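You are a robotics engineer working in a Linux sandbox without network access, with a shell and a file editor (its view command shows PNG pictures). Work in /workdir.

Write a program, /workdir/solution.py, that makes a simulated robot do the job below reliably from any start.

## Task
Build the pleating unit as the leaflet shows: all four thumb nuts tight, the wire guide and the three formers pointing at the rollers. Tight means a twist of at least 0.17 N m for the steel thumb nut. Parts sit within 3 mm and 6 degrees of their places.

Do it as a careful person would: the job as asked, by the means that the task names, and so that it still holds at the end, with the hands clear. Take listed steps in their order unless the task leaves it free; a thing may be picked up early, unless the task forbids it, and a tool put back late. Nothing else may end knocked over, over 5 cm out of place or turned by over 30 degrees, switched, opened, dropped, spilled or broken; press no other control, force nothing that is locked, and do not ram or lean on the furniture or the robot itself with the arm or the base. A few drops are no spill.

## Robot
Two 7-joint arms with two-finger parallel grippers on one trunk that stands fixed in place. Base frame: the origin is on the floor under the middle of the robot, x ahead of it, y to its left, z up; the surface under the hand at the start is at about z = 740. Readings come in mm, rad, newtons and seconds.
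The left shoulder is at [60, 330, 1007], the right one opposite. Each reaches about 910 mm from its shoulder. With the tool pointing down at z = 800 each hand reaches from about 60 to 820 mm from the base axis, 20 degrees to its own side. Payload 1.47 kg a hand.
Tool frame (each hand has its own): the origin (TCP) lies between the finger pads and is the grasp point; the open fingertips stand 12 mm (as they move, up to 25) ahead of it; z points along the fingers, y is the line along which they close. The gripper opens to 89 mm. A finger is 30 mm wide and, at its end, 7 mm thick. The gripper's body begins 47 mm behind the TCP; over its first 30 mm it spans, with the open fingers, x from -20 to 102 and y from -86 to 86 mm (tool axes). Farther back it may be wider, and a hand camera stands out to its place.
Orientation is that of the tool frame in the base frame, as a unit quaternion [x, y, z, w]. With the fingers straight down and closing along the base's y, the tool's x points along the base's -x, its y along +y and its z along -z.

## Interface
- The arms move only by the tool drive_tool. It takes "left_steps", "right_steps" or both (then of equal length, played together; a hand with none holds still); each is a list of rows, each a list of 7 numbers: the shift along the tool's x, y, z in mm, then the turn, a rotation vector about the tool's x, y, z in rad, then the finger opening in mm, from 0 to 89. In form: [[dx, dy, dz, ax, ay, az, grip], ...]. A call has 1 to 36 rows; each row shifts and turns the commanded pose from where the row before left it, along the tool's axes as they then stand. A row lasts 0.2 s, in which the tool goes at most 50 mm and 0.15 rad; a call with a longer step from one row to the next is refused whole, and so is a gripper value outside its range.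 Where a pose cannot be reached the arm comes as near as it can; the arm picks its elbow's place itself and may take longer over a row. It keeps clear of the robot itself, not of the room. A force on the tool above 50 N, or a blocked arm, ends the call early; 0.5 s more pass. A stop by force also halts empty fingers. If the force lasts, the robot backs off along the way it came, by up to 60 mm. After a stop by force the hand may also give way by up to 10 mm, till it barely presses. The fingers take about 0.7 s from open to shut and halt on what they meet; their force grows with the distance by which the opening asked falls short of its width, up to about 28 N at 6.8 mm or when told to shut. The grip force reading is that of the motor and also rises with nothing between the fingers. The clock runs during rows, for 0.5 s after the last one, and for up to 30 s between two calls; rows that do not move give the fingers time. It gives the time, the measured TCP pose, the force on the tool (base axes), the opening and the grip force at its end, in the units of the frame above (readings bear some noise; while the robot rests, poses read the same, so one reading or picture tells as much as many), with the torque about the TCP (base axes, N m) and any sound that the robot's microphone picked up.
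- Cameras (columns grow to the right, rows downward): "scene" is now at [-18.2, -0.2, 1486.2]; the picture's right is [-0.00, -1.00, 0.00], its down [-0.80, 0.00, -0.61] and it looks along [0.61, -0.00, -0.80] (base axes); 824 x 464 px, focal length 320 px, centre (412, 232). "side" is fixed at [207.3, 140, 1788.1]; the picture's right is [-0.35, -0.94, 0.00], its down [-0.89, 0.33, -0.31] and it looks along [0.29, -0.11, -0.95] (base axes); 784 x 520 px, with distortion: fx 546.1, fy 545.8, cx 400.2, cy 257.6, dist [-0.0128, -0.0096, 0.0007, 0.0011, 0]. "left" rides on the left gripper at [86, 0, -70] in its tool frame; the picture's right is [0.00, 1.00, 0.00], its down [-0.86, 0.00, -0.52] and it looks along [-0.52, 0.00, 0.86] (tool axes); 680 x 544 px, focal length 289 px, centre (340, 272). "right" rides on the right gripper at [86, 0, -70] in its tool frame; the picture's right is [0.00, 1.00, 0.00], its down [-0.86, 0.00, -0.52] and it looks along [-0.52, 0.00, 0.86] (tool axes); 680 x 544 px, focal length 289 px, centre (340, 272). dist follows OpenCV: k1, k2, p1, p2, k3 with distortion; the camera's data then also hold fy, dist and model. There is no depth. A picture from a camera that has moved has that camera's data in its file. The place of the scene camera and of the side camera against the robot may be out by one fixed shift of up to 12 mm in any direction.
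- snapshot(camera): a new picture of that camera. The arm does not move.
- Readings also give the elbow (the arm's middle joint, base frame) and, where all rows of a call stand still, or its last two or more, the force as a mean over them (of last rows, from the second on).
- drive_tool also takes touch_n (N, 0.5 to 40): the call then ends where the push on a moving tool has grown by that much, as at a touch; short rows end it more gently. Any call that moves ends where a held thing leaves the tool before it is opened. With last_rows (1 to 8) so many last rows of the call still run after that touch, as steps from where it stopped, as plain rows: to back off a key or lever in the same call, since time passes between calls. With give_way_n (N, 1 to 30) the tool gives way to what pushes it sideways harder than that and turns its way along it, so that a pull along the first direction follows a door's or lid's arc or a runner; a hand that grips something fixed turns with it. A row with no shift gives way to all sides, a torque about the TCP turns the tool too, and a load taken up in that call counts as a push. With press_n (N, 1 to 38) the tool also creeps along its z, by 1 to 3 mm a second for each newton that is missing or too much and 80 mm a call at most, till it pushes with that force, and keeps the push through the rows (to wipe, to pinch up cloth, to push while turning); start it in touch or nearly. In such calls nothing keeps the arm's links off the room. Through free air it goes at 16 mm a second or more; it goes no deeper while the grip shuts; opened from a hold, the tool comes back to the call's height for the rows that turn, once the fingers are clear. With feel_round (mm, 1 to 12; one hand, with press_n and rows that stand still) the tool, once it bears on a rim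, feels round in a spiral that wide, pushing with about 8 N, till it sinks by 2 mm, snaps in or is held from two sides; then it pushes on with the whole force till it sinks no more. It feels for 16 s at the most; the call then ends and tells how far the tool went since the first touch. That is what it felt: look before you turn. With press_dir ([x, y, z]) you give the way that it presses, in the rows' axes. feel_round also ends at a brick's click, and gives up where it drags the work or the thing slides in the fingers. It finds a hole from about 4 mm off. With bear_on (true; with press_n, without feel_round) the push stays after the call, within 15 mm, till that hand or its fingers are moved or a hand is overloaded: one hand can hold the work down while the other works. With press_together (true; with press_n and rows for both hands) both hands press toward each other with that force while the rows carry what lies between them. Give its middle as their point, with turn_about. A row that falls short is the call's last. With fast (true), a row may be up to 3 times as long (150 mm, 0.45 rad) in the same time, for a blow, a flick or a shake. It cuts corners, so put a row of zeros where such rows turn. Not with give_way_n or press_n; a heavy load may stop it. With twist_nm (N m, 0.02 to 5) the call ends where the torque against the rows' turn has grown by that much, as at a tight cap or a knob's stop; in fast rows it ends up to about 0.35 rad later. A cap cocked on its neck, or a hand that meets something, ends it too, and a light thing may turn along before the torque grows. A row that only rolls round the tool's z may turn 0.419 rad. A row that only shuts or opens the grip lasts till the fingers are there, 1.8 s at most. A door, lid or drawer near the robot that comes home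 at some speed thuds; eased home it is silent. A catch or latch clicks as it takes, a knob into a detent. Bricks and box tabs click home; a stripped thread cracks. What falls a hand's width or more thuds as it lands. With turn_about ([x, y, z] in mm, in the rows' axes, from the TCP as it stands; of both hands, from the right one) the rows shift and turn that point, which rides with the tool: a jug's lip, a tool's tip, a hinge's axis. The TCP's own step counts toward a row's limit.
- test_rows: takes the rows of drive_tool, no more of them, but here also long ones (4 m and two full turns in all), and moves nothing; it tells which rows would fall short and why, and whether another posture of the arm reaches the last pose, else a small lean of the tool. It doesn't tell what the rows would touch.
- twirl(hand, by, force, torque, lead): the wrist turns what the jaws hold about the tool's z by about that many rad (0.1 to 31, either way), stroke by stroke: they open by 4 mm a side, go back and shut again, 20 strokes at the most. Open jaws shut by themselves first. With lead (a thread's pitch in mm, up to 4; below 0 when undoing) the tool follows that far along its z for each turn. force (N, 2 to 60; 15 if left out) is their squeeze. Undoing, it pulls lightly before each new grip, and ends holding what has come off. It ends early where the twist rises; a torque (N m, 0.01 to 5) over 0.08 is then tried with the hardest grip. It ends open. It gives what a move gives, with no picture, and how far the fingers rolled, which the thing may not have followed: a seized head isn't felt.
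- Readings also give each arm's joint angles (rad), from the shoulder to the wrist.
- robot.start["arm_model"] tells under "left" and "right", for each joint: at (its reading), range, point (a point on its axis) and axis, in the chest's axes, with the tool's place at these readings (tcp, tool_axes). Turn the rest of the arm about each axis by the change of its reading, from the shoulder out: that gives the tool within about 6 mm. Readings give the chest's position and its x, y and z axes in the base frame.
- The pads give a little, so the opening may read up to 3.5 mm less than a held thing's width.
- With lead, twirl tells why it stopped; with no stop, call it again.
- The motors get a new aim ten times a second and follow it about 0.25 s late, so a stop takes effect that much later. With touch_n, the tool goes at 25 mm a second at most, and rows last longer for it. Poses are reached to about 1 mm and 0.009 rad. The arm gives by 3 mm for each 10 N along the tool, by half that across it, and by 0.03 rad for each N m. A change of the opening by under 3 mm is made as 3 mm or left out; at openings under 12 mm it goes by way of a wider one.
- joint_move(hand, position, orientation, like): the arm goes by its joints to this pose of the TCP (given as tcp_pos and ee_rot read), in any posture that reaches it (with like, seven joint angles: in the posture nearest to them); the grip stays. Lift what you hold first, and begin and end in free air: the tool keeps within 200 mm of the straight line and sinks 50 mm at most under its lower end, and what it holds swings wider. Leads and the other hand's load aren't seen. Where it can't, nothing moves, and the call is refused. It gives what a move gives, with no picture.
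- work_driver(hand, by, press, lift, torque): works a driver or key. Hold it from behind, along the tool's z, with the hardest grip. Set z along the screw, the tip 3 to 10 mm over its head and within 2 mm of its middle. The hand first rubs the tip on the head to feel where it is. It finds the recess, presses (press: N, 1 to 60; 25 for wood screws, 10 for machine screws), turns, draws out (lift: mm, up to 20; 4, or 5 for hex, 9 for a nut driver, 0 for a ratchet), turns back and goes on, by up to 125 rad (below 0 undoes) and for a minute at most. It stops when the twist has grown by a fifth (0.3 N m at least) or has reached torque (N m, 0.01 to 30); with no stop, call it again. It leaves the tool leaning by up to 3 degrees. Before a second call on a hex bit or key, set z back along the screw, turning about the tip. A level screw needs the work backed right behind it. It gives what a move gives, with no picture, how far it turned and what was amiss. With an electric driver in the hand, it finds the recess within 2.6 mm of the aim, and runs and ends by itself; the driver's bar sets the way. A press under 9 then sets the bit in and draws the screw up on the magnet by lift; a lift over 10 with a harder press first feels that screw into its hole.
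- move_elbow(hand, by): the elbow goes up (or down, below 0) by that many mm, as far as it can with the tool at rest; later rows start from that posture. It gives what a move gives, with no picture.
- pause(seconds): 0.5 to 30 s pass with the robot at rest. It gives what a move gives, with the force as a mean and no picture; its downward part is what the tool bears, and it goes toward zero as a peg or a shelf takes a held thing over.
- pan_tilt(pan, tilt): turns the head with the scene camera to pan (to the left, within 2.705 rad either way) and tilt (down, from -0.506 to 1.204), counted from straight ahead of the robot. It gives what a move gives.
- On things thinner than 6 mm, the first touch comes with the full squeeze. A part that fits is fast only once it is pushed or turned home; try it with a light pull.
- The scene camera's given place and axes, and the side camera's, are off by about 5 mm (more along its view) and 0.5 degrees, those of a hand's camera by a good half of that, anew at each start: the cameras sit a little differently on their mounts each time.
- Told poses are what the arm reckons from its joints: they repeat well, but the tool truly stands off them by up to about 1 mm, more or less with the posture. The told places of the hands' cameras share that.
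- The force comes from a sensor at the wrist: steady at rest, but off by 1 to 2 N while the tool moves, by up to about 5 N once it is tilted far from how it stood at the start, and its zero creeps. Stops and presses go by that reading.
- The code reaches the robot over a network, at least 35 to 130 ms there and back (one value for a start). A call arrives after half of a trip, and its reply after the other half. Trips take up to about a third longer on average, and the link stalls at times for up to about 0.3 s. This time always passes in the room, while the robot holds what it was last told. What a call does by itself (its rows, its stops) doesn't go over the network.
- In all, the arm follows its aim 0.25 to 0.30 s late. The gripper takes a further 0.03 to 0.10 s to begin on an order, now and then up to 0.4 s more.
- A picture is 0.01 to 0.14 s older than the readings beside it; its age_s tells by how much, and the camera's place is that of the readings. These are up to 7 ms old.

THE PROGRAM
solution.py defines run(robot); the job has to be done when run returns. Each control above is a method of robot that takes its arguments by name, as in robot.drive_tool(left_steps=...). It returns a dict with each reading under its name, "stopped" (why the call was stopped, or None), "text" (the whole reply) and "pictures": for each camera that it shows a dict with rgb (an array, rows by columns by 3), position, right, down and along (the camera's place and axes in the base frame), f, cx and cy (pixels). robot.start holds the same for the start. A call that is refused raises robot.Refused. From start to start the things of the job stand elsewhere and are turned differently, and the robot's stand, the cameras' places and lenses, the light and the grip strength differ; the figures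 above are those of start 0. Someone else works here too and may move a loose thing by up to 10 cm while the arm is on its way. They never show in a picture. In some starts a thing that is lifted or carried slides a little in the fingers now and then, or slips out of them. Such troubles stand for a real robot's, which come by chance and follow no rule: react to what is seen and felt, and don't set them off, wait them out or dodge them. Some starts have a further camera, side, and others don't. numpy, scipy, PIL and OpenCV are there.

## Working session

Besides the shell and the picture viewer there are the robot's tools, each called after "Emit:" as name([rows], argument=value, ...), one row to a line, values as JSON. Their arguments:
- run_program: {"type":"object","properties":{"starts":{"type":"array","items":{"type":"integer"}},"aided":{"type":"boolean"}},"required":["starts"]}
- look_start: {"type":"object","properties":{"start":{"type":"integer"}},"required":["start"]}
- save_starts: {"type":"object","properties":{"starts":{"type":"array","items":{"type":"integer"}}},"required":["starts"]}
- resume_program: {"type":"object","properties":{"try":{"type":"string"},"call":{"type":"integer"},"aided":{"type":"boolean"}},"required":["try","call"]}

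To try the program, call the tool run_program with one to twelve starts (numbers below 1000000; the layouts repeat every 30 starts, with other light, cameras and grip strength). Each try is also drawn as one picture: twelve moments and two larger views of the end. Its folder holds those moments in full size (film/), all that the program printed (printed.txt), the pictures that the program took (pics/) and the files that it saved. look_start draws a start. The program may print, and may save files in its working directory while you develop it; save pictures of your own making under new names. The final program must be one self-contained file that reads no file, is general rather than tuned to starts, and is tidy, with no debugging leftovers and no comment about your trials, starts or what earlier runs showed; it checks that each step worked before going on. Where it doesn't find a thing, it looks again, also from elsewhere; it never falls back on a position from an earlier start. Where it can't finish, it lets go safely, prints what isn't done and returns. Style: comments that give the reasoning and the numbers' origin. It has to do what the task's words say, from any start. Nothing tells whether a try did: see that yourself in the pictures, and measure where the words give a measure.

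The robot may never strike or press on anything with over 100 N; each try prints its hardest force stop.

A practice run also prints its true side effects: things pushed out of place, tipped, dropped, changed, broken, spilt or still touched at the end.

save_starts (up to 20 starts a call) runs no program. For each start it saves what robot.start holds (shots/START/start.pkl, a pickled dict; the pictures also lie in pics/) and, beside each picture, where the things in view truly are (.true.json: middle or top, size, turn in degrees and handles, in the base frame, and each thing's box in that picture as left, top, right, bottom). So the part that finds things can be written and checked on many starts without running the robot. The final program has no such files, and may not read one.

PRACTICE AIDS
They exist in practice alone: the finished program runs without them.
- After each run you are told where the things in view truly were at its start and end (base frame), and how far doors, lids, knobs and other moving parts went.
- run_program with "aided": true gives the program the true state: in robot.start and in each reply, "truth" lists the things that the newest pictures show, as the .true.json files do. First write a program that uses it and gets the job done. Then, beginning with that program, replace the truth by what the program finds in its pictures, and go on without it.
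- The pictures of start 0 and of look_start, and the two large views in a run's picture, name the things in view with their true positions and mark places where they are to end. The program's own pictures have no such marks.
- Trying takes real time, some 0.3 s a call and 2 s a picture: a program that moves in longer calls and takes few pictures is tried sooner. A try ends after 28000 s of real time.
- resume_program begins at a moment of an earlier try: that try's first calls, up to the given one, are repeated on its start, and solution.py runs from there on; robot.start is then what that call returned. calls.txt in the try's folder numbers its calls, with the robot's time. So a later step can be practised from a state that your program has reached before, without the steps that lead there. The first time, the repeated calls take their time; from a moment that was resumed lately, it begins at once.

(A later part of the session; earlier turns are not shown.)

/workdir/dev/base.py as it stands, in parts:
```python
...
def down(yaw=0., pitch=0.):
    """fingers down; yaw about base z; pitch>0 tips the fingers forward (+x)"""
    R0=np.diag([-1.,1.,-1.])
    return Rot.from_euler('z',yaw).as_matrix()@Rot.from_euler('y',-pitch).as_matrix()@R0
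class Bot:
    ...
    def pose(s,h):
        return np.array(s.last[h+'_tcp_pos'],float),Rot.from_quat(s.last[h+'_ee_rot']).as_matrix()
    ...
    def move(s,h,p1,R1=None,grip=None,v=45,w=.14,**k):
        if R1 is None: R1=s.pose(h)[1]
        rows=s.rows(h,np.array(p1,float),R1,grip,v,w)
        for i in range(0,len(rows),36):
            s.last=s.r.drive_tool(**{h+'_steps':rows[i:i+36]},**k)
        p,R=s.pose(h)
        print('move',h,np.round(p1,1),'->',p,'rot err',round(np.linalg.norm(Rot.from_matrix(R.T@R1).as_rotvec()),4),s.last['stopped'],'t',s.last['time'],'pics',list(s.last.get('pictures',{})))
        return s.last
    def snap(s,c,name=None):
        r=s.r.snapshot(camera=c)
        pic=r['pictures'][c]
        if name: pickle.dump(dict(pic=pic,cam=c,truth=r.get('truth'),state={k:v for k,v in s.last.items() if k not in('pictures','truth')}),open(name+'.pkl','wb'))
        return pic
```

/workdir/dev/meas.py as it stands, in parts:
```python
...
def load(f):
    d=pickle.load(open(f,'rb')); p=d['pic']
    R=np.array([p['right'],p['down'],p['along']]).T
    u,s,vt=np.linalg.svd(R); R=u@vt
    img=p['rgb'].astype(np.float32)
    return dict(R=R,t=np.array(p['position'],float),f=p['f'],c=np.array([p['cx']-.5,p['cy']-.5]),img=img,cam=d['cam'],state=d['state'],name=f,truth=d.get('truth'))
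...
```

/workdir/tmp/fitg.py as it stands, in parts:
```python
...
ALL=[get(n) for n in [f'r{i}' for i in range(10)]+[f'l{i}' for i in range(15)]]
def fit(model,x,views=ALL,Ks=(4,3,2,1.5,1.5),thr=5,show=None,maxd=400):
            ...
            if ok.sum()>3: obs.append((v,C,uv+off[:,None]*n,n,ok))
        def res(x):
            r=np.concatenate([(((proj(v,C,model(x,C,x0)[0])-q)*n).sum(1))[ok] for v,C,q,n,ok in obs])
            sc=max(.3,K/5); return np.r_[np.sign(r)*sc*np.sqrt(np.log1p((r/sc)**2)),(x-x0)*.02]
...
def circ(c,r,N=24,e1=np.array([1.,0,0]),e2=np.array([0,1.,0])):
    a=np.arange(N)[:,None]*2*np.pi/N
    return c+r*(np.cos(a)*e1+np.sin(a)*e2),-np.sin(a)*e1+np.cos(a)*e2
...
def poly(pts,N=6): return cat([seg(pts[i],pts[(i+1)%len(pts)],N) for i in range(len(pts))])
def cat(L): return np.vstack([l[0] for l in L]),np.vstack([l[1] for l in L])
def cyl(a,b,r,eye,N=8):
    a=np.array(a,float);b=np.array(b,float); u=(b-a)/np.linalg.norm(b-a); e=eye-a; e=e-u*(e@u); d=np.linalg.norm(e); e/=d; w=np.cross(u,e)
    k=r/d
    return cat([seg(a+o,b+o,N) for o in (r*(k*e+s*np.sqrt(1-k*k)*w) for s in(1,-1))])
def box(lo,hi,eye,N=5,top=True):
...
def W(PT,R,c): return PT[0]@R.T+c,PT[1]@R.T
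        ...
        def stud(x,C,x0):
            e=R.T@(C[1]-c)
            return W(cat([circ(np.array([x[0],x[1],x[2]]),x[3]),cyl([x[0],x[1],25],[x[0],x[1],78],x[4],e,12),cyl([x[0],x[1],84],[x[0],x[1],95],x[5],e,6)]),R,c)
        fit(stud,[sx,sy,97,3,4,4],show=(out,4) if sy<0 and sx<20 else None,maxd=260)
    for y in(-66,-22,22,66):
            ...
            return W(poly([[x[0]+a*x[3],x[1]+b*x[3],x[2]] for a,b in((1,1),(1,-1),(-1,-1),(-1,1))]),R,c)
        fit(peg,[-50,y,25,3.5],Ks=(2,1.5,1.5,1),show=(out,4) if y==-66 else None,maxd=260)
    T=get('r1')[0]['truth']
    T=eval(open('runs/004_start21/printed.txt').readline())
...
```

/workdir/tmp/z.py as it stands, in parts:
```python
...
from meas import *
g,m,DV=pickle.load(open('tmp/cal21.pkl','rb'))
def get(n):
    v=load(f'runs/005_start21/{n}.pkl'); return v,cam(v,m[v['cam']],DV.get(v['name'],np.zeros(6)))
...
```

View /workdir/tmp/a.png

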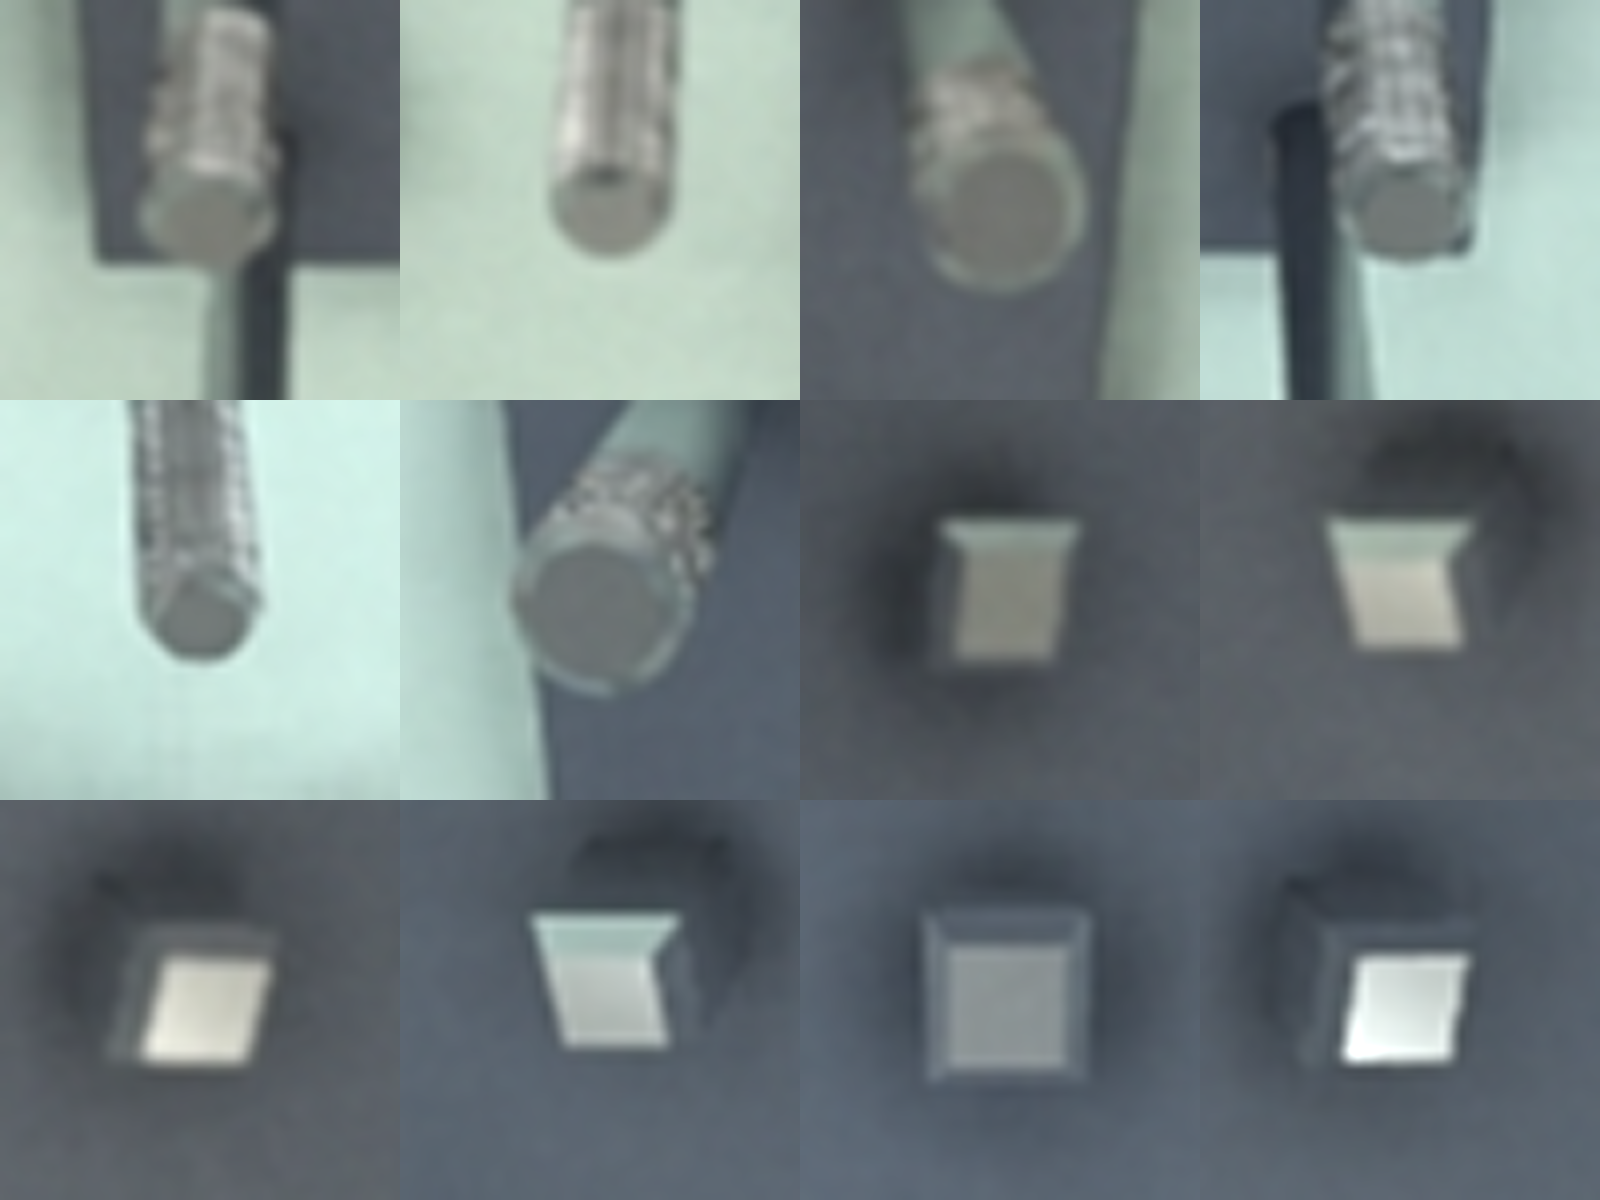

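```bash
cd /workdir; python3 - <<'E'
import pickle,numpy as np
g,m,DV=pickle.load(open('tmp/cal21.pkl','rb'))
for h in m: m[h][:3]+=2.9*np.array([0,.518,-.855])
pickle.dump((g,m,DV),open('tmp/cal21.pkl','wb'))
s=open('tmp/fitg.py').read()
s=s.replace("        def res(x):","        if not obs: return x\n        def res(x):").replace("[sx,sy,97,3,4,4]","[sx,sy,100,3,4,4]").replace("[-50,y,25,3.5]","[-50.4,y,28,3.5]").replace("x[1],25],[x[0],x[1],78]","x[1],25],[x[0],x[1],80]").replace("x[1],84],[x[0],x[1],95]","x[1],86],[x[0],x[1],98]")
s=s.replace("    T=get('r1')","""    def pl(x,C,x0):
        e=R.T@(C[1]-c)
        b0=box([x0[0],x0[2],x0[4]],[x0[1],x0[3],x0[5]],e,14); b=box([x[0],x[2],x[4]],[x[1],x[3],x[5]],e,14)
        return W(cat([s for (s,_),(_,v) in zip(b,b0) if v]),R,c)
    fit(pl,[-77.5,77.5,-130,130,2,13],Ks=(2,1.5,1.5),show=(out,4))
    T=get('r1')""")
open('tmp/fitg.py','w').write(s)
E
time python3 tmp/fitg.py
```

```text
[   9.554 -111.8    100.237    3.744    3.853    3.964] 15 med 0.194
[  61.676 -111.857  100.377    3.803    3.838    3.859] 9 med 0.283
[  9.545 112.135 100.014   3.799   3.861   3.951] 14 med 0.199
[ 61.532 112.028 100.183   3.797   3.869   3.976] 7 med 0.133
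[-50.479 -65.812  28.074   3.657] 12 med 0.116
[-50.437 -21.877  27.972   3.615] 15 med 0.082
[-50.42   22.152  27.976   3.618] 14 med 0.082
[-50.409  66.1    27.944   3.629] 11 med 0.058
[ -77.165   77.256 -129.644  129.649    2.317   13.349] 21 med 0.085
gold saddle [834.0, 395.0, 751.0] 2.374
[834.693 393.18    2.373  15.934  71.502  22.169  25.94    4.263] 4 med 0.122
gold saddle [429.0, 36.0, 751.0] 2.566
[429.019  35.398   2.563  15.969  71.829  21.925  25.987   4.393] 13 med 0.142
bare metal roller [600.0, 402.0, 764.0] -1.763
black saddle [464.0, 159.0, 756.0] -2.147
[464.545 158.727  -2.148  15.825  71.955  32.244  25.942   4.481] 13 med 0.103
black saddle [488.0, -141.0, 756.0] 1.955
[ 486.401 -141.617    1.951   15.793   71.971   32.327   26.076    4.412] 11 med 0.161
red rubber roller [667.0, 389.0, 764.0] -1.763
blue saddle [472.0, 267.0, 748.0] 3.124
[472.685 267.003   3.123  15.73   72.041  15.839  26.01    4.375] 6 med 0.119
blue saddle [750.0, 65.0, 748.0] 0.209
[749.685  63.166   0.203  15.815  71.84   16.005  26.041   4.366] 11 med 0.128
orange wire guide [681.0, -212.0, 761.0] 0.122
yellow pleat former [753.0, -112.0, 758.0] 0.244
green pleat former [756.0, -316.0, 756.0] -2.932
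purple pleat former [678.0, -144.0, 755.0] -1.78
steel thumb nut [564.0, -127.0, 747.0] -1.361
[ 562.913 -128.098   14.031   12.117    4.031] 8 med 0.162
steel thumb nut [463.0, -85.0, 747.0] 0.244
[462.316 -86.18   13.74   12.083   4.164] 8 med 0.148
steel thumb nut [468.0, -214.0, 747.0] 2.793
steel thumb nut [511.0, -368.0, 747.0] 1.641
real	0m27.309s
user	0m27.373s
sys	0m0.126s
```

View /workdir/tmp/a.png

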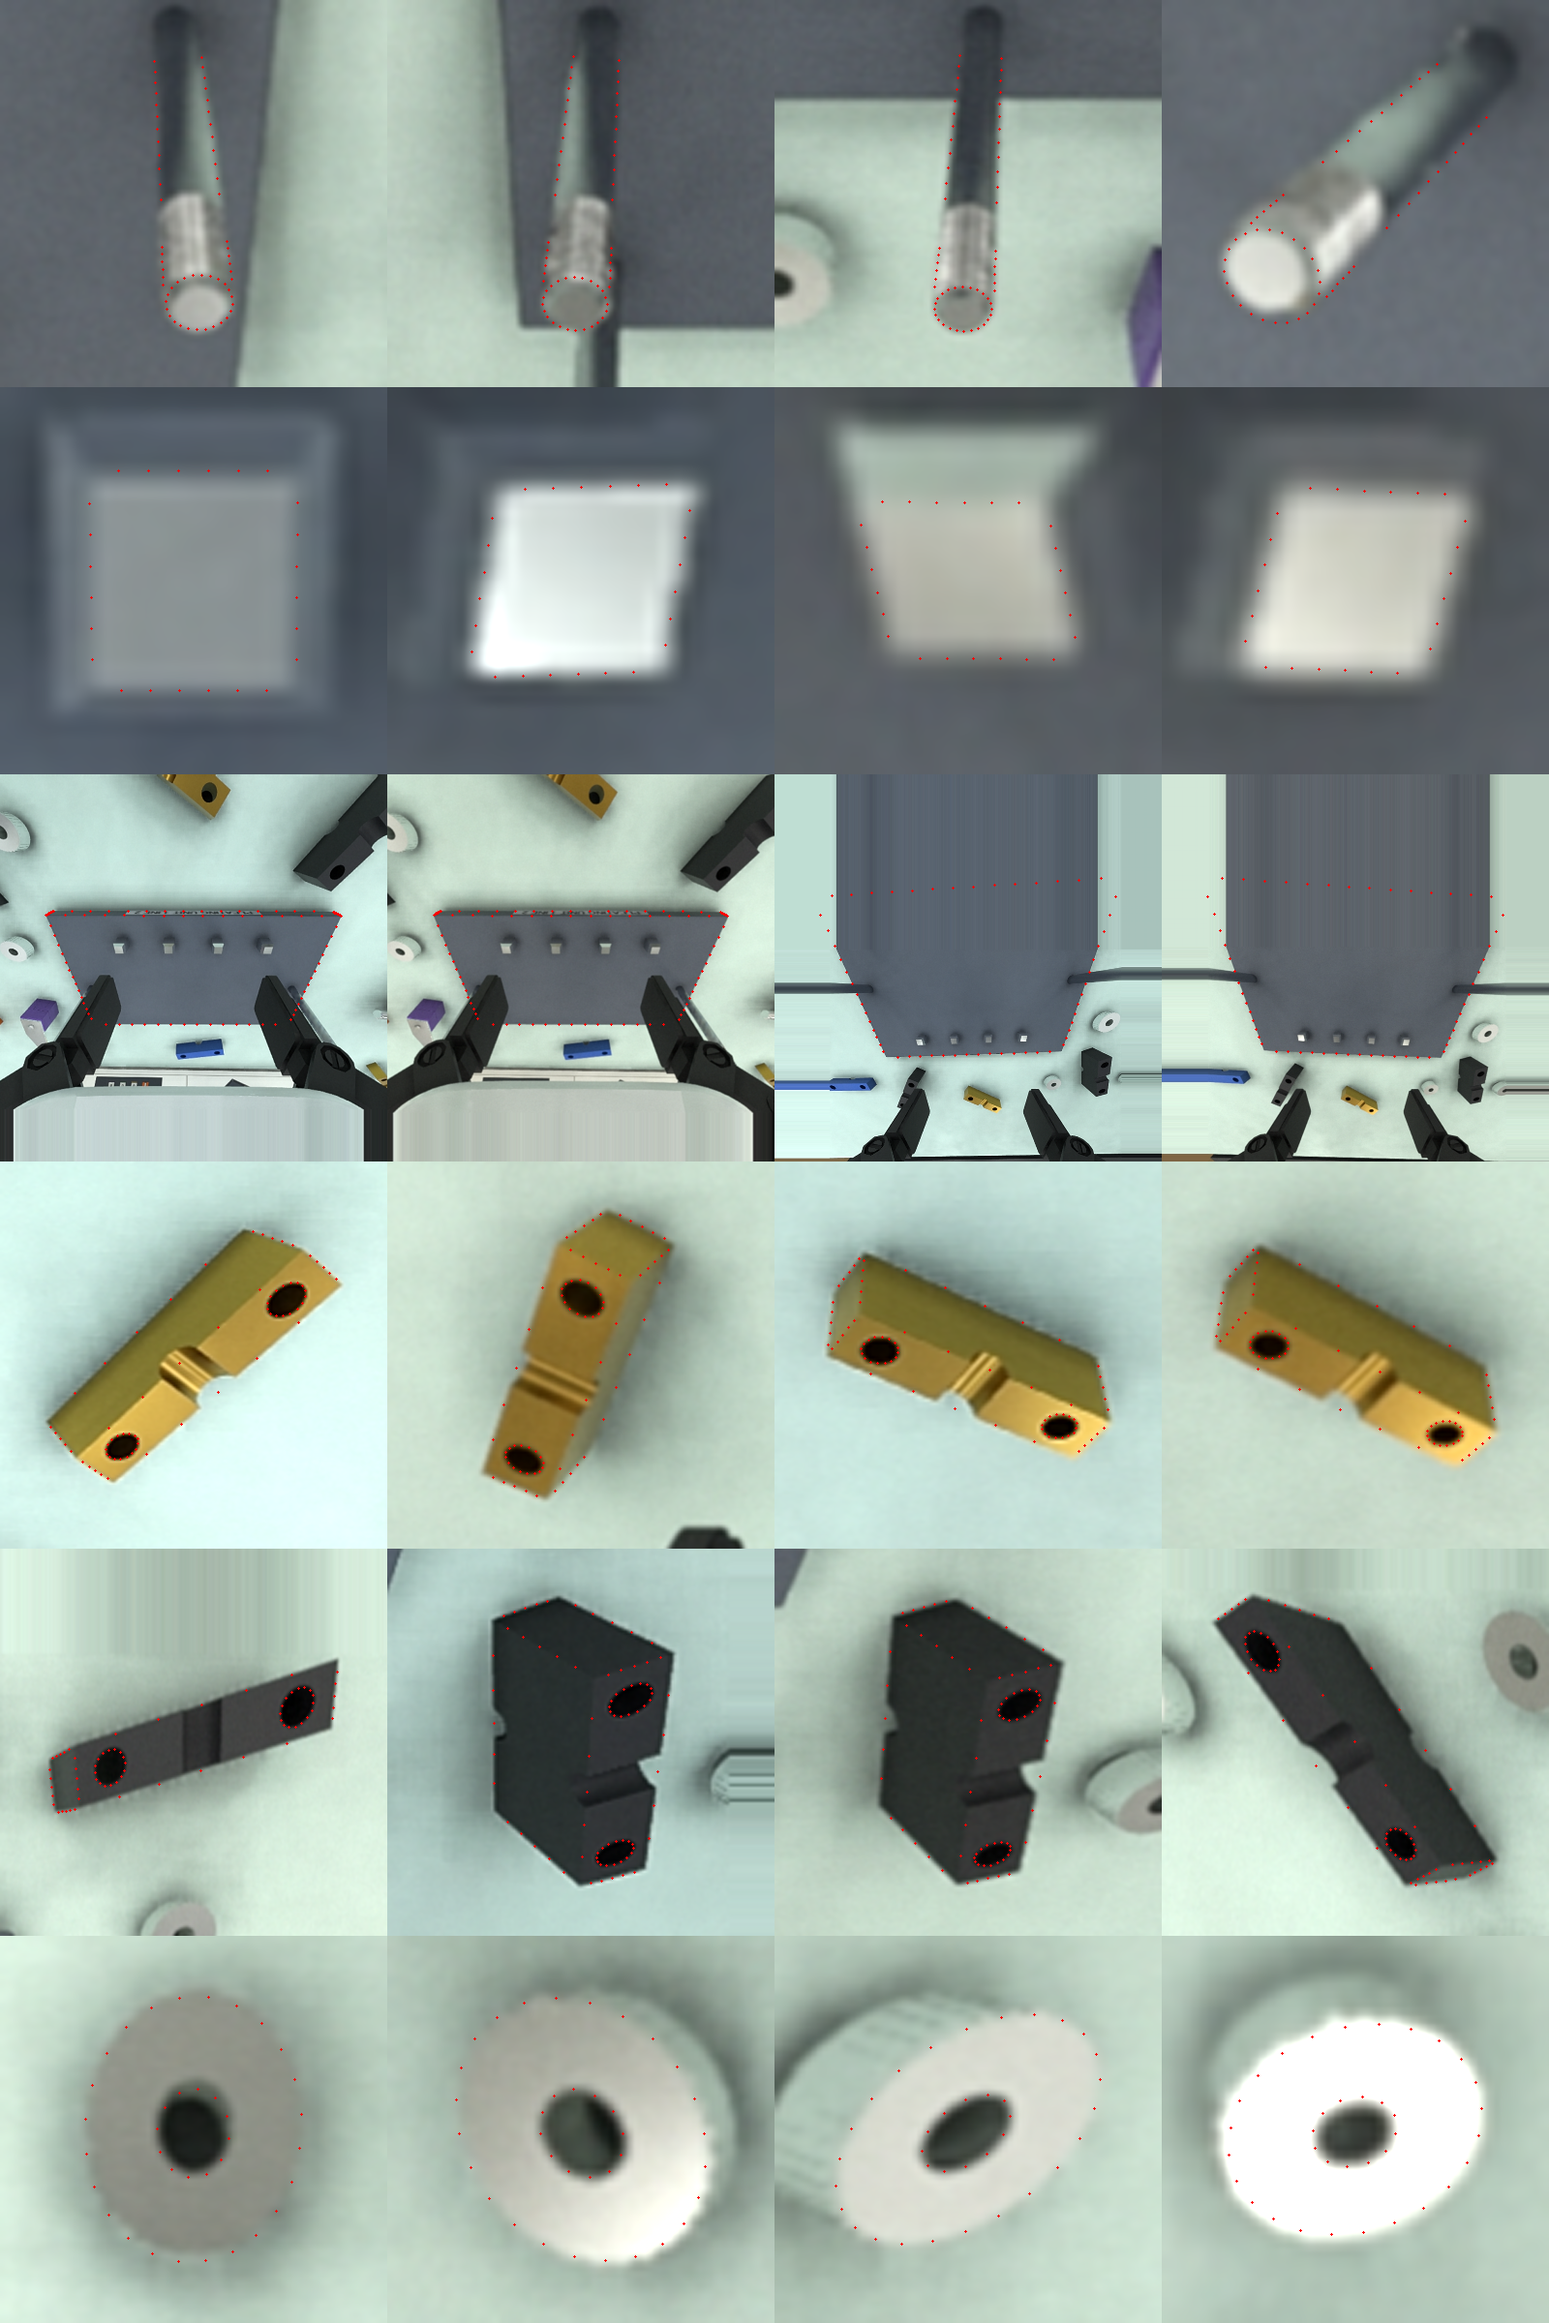

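```bash
cd /workdir; cat > tmp/fit2.py <<'E'
import sys; sys.path.insert(0,'dev'); sys.path.insert(0,'tmp')
from fitg import *
out=[]
T=eval(open('runs/004_start21/printed.txt').readline())
def load4(n,h='right'):
    d=pickle.load(open(f'runs/004_start21/{n}.pkl','rb')); pickle.dump(dict(pic=d['pictures'][h],cam=h,state=None),open('tmp/x.pkl','wb')); v=load('tmp/x.pkl'); return v,cam(v,m[h])
ALL2=ALL+[load4(n) for n in('r1','r2','r3','r5','r6','r4')]
ex,ey,ez=np.eye(3)
for t in T:
    print(t['name'],t['centre'],np.radians(t['yaw']).round(3))
    if 'roller' in t['name']:
        def rol(x,C,x0):
            Rr=Rz(x[2]);cc=np.array([x[0],x[1],x[3]]); e=Rr.T@(C[1]-cc); e0=Rz(x0[2]).T@(C[1]-[x0[0],x0[1],x0[3]])
            L=[cyl([-x[5],0,0],[x[5],0,0],x[4],e,14)]
            for s in(1,-1):
                L+=[cyl([s*(x[5]+4),0,0],[s*x[7],0,0],x[6],e,4),cyl([s*(x[7]+3),0,0],[s*x[9],0,0],x[8],e,4)]
                for k in(4,6,8):
                    P,Tt=circ(np.array([s*x[k+1],0,0]),x[k],24,ey,ez); P0,_=circ(np.array([s*x0[k+1],0,0]),x0[k],24,ey,ez)
                    vis=((e0-P0)[:,1:]*P0[:,1:]).sum(1)>.2*x0[k]*np.linalg.norm(e0[1:])
                    if s*e0[0]<x0[k+1]-20 and k>4: vis&=True
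                    L.append((P[vis],Tt[vis]))
            return W(cat(L),Rr,cc)
        fit(rol,[*t['centre'][:2],np.radians(t['yaw']),764,16,85,7.5,103,5,124],views=ALL2,show=(out,4),maxd=330)
    if 'former' in t['name'] or 'guide' in t['name']:
        a=np.radians(t['yaw']); c0=np.array(t['centre'][:2])-19*np.array([-np.sin(a),np.cos(a)])
        guide='guide' in t['name']
        def form(x,C,x0):
            Rr=Rz(x[2]);cc=np.array([x[0],x[1],740]); e=Rz(x0[2]).T@(C[1]-[x0[0],x0[1],740])
            b0=box([-x0[3],-x0[4],0],[x0[3],x0[4],x0[5]],e); b=box([-x[3],-x[4],0],[x[3],x[4],x[5]],e)
            L=[s for (s,_),(_,v) in zip(b,b0) if v]
            if guide: L.append(cyl([0,-10,x[6]],[0,50,x[6]],x[7],Rr.T@(C[1]-cc),10))
            else: L.append(poly([[-x[7],-x[8],x[6]],[x[7],-x[8],x[6]],[x[7],x[9],x[6]],[x[10],x[11],x[6]],[-x[7],x[11],x[6]]]))
            return W(cat(L),Rr,cc)
        h=t['size'][2]
        fit(form,[*c0,a,12,12,h-6,h-3,3] if guide else [*c0,a,12,12,h-4,h-3,10,11,25,0,50],views=ALL2,show=(out,4),maxd=300,Ks=(5,4,3,2,1.5,1.5))
cv2.imwrite('tmp/a.png',np.vstack(out))
E
time python3 tmp/fit2.py
```

```text
gold saddle [834.0, 395.0, 751.0] 2.374
gold saddle [429.0, 36.0, 751.0] 2.566
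bare metal roller [600.0, 402.0, 764.0] -1.763
[600.773 400.783  -1.763 763.528  16.043  84.146   7.955 102.658   2.643 123.676] 8 med 0.327
black saddle [464.0, 159.0, 756.0] -2.147
black saddle [488.0, -141.0, 756.0] 1.955
red rubber roller [667.0, 389.0, 764.0] -1.763
[667.48  387.679  -1.762 763.853  15.81   84.662   7.837 102.658   2.145 123.435] 8 med 0.338
blue saddle [472.0, 267.0, 748.0] 3.124
blue saddle [750.0, 65.0, 748.0] 0.209
orange wire guide [681.0, -212.0, 761.0] 0.122
[ 682.116 -232.174    0.12    11.668   11.194   35.643   38.592    2.581] 3 med 0.27
yellow pleat former [753.0, -112.0, 758.0] 0.244
[ 756.813 -132.536    0.259   11.785   11.282   35.122   36.175   10.979    9.68    19.704    2.274   50.094] 4 med 0.2
green pleat former [756.0, -316.0, 756.0] -2.932
[ 750.38  -298.332   -2.933   11.319   11.712   32.664   32.627   11.29    10.56    14.796    2.243   50.32 ] 1 med 0.058
purple pleat former [678.0, -144.0, 755.0] -1.78
[ 659.174 -141.271   -1.781   11.119   11.792   30.216   30.087   11.181   11.225   18.773    2.343   49.649] 6 med 0.314
steel thumb nut [564.0, -127.0, 747.0] -1.361
steel thumb nut [463.0, -85.0, 747.0] 0.244
steel thumb nut [468.0, -214.0, 747.0] 2.793
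steel thumb nut [511.0, -368.0, 747.0] 1.641
real	0m14.112s
user	0m14.150s
sys	0m0.152s
```

View /workdir/tmp/a.png

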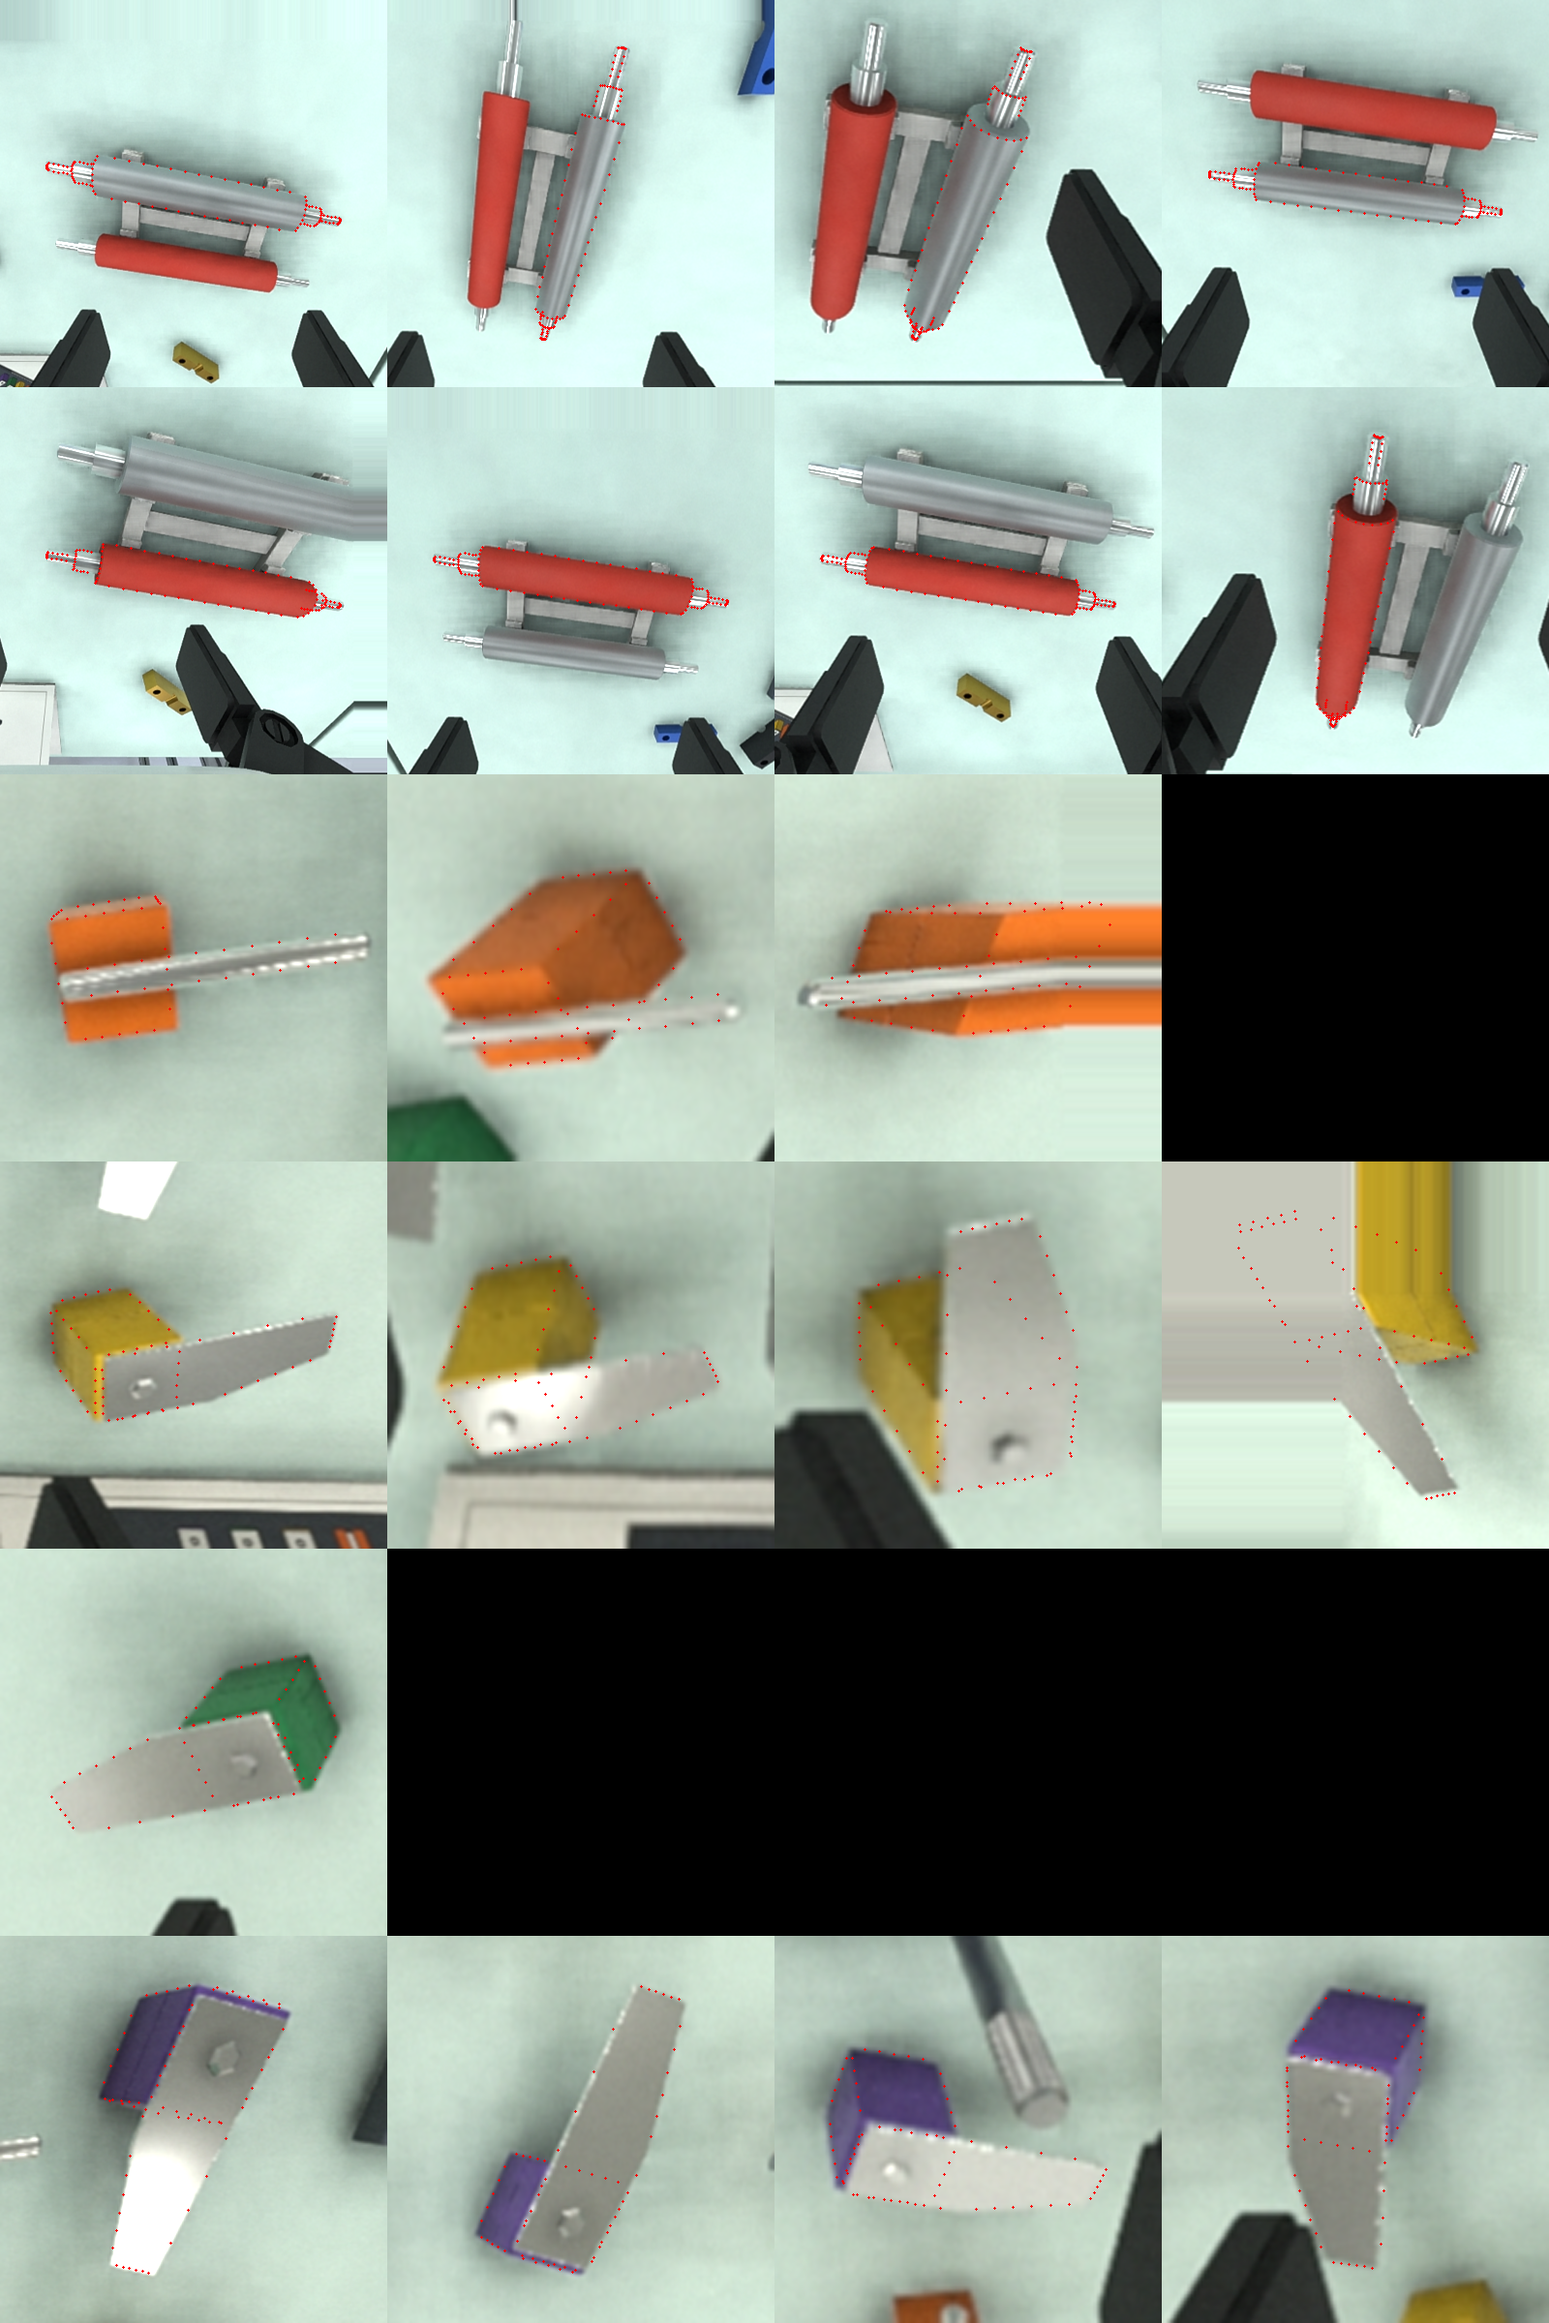

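```bash
cd /workdir; cat dev/base.py > solution.py; cat >> solution.py <<'E'
def run(robot):
    b=Bot(robot)
    np.set_printoptions(suppress=True,precision=2,linewidth=200)
    h='right'
    b.move(h,[400,-250,900],down(-1.2))
    b.move(h,[400,-250,900],down(-2.4))
    def go(rows,tag=''):
        global cmd,cR
        p0,R0=b.pose(h)
        b.last=robot.drive_tool(right_steps=[list(map(float,r))+[89] for r in rows])
        p,R=b.pose(h)
        b.last=robot.pause(seconds=0.5)
        p2,R2=b.pose(h)
        s=np.sum(rows,0)
        print(tag,len(rows),s[:3],s[3:]*1000,'moved',R0.T@(p-p0),'later',R0.T@(p2-p0),'base',p2,'rot',Rot.from_matrix(R0.T@R2).as_rotvec()*1000)
    z=[0]*6
    go([z,z]);go([z,z])
    for i in range(10): go([[.2,0,0,0,0,0]],'a')
    for i in range(6): go([[0,-.7,0,0,0,0]],'b')
    for d in(1.3,-1.3,1.7,-1.7,2.4,-2.4,3.3,-3.3,1.3,1.3,1.3): go([[d,0,0,0,0,0]],'c')
    for i in range(6): go([[.25,0,5*(-1)**i,0,0,0]],'d')
    for i in range(5): go([[3,3,0,0,0,0],[-2.7,-3.2,0,0,0,0]],'e')
    for i in range(6): go([[0,0,0,0,0,.003]],'f')
    for i in range(4): go([[0,0,0,.03,0,.03],[0,0,0,-.027,0,-.027]],'g')
    for i in range(4): go([[10.3*(-1)**i,5.2*(-1)**i,0,0,0,0]]*4,'h')
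    for g in (89,72,50,32,24,16,0):
        b.move(h,[380,-250,775],down(-2.4),grip=g)
        b.last=robot.drive_tool(right_steps=[[0,0,0,0,0,0,g]]*5)
        b.last=robot.drive_tool(right_steps=[[0,0,1,0,0,0,g]]*30,touch_n=3)
        print(g,b.last['right_tcp_pos'],b.last['right_wrist_force'],b.last['stopped'],b.last['right_opening'],b.last['time'])
        b.last=robot.pause(seconds=0.5)
        print(g,b.last['right_tcp_pos'],b.last['right_wrist_force'])
    print(b.last['text'])
    b.move(h,[380,-250,875],down(-2.4))
    b.last=robot.pan_tilt(pan=-0.5,tilt=1.0)
    b.move(h,[420,-200,1080],down(-1.57,0),grip=89)
    b.snap('scene','sc1');b.snap('side','sd1')
    b.move('left',[420,60,1000],down(-0.0,0),grip=24)
    b.move(h,[420,-230,1060],Rot.from_euler('x',1.2).as_matrix()@down(1.57-6.283/1),grip=89) if 0 else None
    b.move('left',[420,100,1100],down(1.57,0),grip=24)
    b.snap('scene','sc2')
E
```

```text
(no output)
```

Emit:
run_program(starts=[21])

```text
start 21: the program ran to its end; ended at 168 s after 146 calls; force stops 0; side effects: none; picture: runs/006_start21/film.png
truly, at the start (base frame, mm): gold saddle middle [834.0, 395.0, 751.0], turned 136.0 degrees; gold saddle middle [429.0, 36.0, 751.0], turned 147.0 degrees; bare metal roller middle [600.0, 402.0, 764.0], turned -101.0 degrees; black saddle middle [464.0, 159.0, 756.0], turned -123.0 degrees; black saddle middle [488.0, -141.0, 756.0], turned 112.0 degrees; red rubber roller middle [667.0, 389.0, 764.0], turned -101.0 degrees; blue saddle middle [472.0, 267.0, 748.0], turned 179.0 degrees; blue saddle middle [750.0, 65.0, 748.0], turned 12.0 degrees; orange wire guide middle [681.0, -212.0, 761.0], turned 7.0 degrees; yellow pleat former middle [753.0, -112.0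, 758.0], turned 14.0 degrees; green pleat former middle [756.0, -316.0, 756.0], turned -168.0 degrees; purple pleat former middle [678.0, -144.0, 755.0], turned -102.0 degrees; steel thumb nut middle [564.0, -127.0, 747.0], turned -78.0 degrees; steel thumb nut middle [463.0, -85.0, 747.0], turned 14.0 degrees; steel thumb nut middle [468.0, -214.0, 747.0], turned 160.0 degrees; steel thumb nut middle [511.0, -368.0, 747.0], turned 94.0 degrees
truly, at the end (base frame, mm): gold saddle middle [834.0, 395.0, 751.0], turned 136.0 degrees; gold saddle middle [429.0, 36.0, 751.0], turned 147.0 degrees; bare metal roller middle [600.0, 402.0, 764.0], turned -101.0 degrees; black saddle middle [464.0, 159.0, 756.0], turned -123.0 degrees; black saddle middle [488.0, -141.0, 756.0], turned 112.0 degrees; red rubber roller middle [667.0, 389.0, 764.0], turned -101.0 degrees; blue saddle middle [472.0, 267.0, 748.0], turned 179.0 degrees; blue saddle middle [750.0, 65.0, 748.0], turned 12.0 degrees; orange wire guide middle [681.0, -212.0, 761.0], turned 7.0 degrees; yellow pleat former middle [753.0, -112.0, 758.0], turned 14.0 degrees; green pleat former middle [756.0, -316.0, 756.0], turned -168.0 degrees; purple pleat former middle [678.0, -144.0, 755.0], turned -102.0 degrees; steel thumb nut middle [564.0, -127.0, 747.0], turned -78.0 degrees; steel thumb nut middle [463.0, -85.0, 747.0], turned 14.0 degrees; steel thumb nut middle [468.0, -214.0, 747.0], turned 160.0 degrees; steel thumb nut middle [511.0, -368.0, 747.0], turned 94.0 degrees
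 0.0048 None t 132.3 pics []
32 [380.2, -249.9, 764.7] [0.0, -0.3, 0.8] stopped in row 12 (right hand): the force on the tool changed by as much as was asked; the commanded pose now lies on the row's line, as far along as the tool got 31.8 136.9
32 [380.2, -249.9, 764.7] [0.1, -0.2, 0.4]
move right [ 380 -250  775] -> [ 380.  -249.9  774.5] rot err 0.0032 None t 139.2 pics []
24 [379.9, -250.0, 765.1] [0.3, -0.2, 0.1] stopped in row 12 (right hand): the force on the tool changed by as much as was asked; the commanded pose now lies on the row's line, as far along as the tool got 24.1 143.8
24 [379.9, -250.0, 765.1] [0.2, -0.2, 0.0]
move right [ 380 -250  775] -> [ 380.2 -249.7  775.1] rot err 0.0032 None t 146.1 pics []
16 [379.9, -249.7, 765.1] [0.1, -0.4, -0.3] stopped in row 12 (right hand): the force on the tool changed by as much as was asked; the commanded pose now lies on the row's line, as far along as the tool got 16.1 150.5
16 [380.0, -249.8, 765.2] [0.1, -0.3, -0.3]
move right [ 380 -250  775] -> [ 380.  -249.7  775. ] rot err 0.0057 None t 152.9 pics []
0 [380.0, -249.7, 764.3] [-0.1, 0.1, 0.5] stopped in row 13 (right hand): the force on the tool changed by as much as was asked; the commanded pose now lies on the row's line, as far along as the tool got 0.0 157.6
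0 [380.0, -249.8, 764.3] [-0.1, 0.0, 0.5]
time: 158.6
left_tcp_pos: [433.1, 265.2, 1050.7]
left_ee_rot: [0.0, 1.0, 0.0, 0.0]
left_wrist_force: [0.2, -0.1, 0.1]
left_mean force: [0.1, -0.08, 0.08]
left_torque: [0.01, 0.02, 0.0]
left_opening: 88.9
left_gripper_force: 0.0
left_joint angles: [1.199, -0.543, -0.805, 2.126, -0.386, 1.424, -2.609]
left_elbow: [52.0, 455.9, 1276.9]
right_tcp_pos: [380.0, -249.8, 764.3]
right_ee_rot: [0.931, 0.365, 0.0, 0.0]
right_wrist_force: [-0.1, 0.0, 0.5]
right_mean force: [-0.04, 0.01, 0.43]
right_torque: [0.02, -0.01, 0.0]
right_opening: 0.0
right_gripper_force: 22.6
right_joint angles: [0.794, 0.005, -0.548, 2.754, 0.007, 0.384, -0.504]
right_elbow: [112.1, -315.9, 1300.0]
chest position: [0.1, -0.1, 1007.1]
chest axes: [[1.0, 0.0, 0.0], [0.0, 1.0, 0.0], [0.0, 0.0, 1.0]]
head pan, tilt: [0.024, 0.874]
move right [ 380 -250  875] -> [ 379.7 -250.2  874.7] rot err 0.0038 None t 159.8 pics []
move right [ 420 -200 1080] -> [ 419.5 -199.6 1079.4] rot err 0.0045 None t 163.0 pics []
move left [ 420   60 1000] -> [ 420.7   60.  1000.8] rot err 0.0035 None t 164.7 pics []
move left [ 420  100 1100] -> [ 419.1  100.3 1100.4] rot err 0.0064 None t 167.7 pics []
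```

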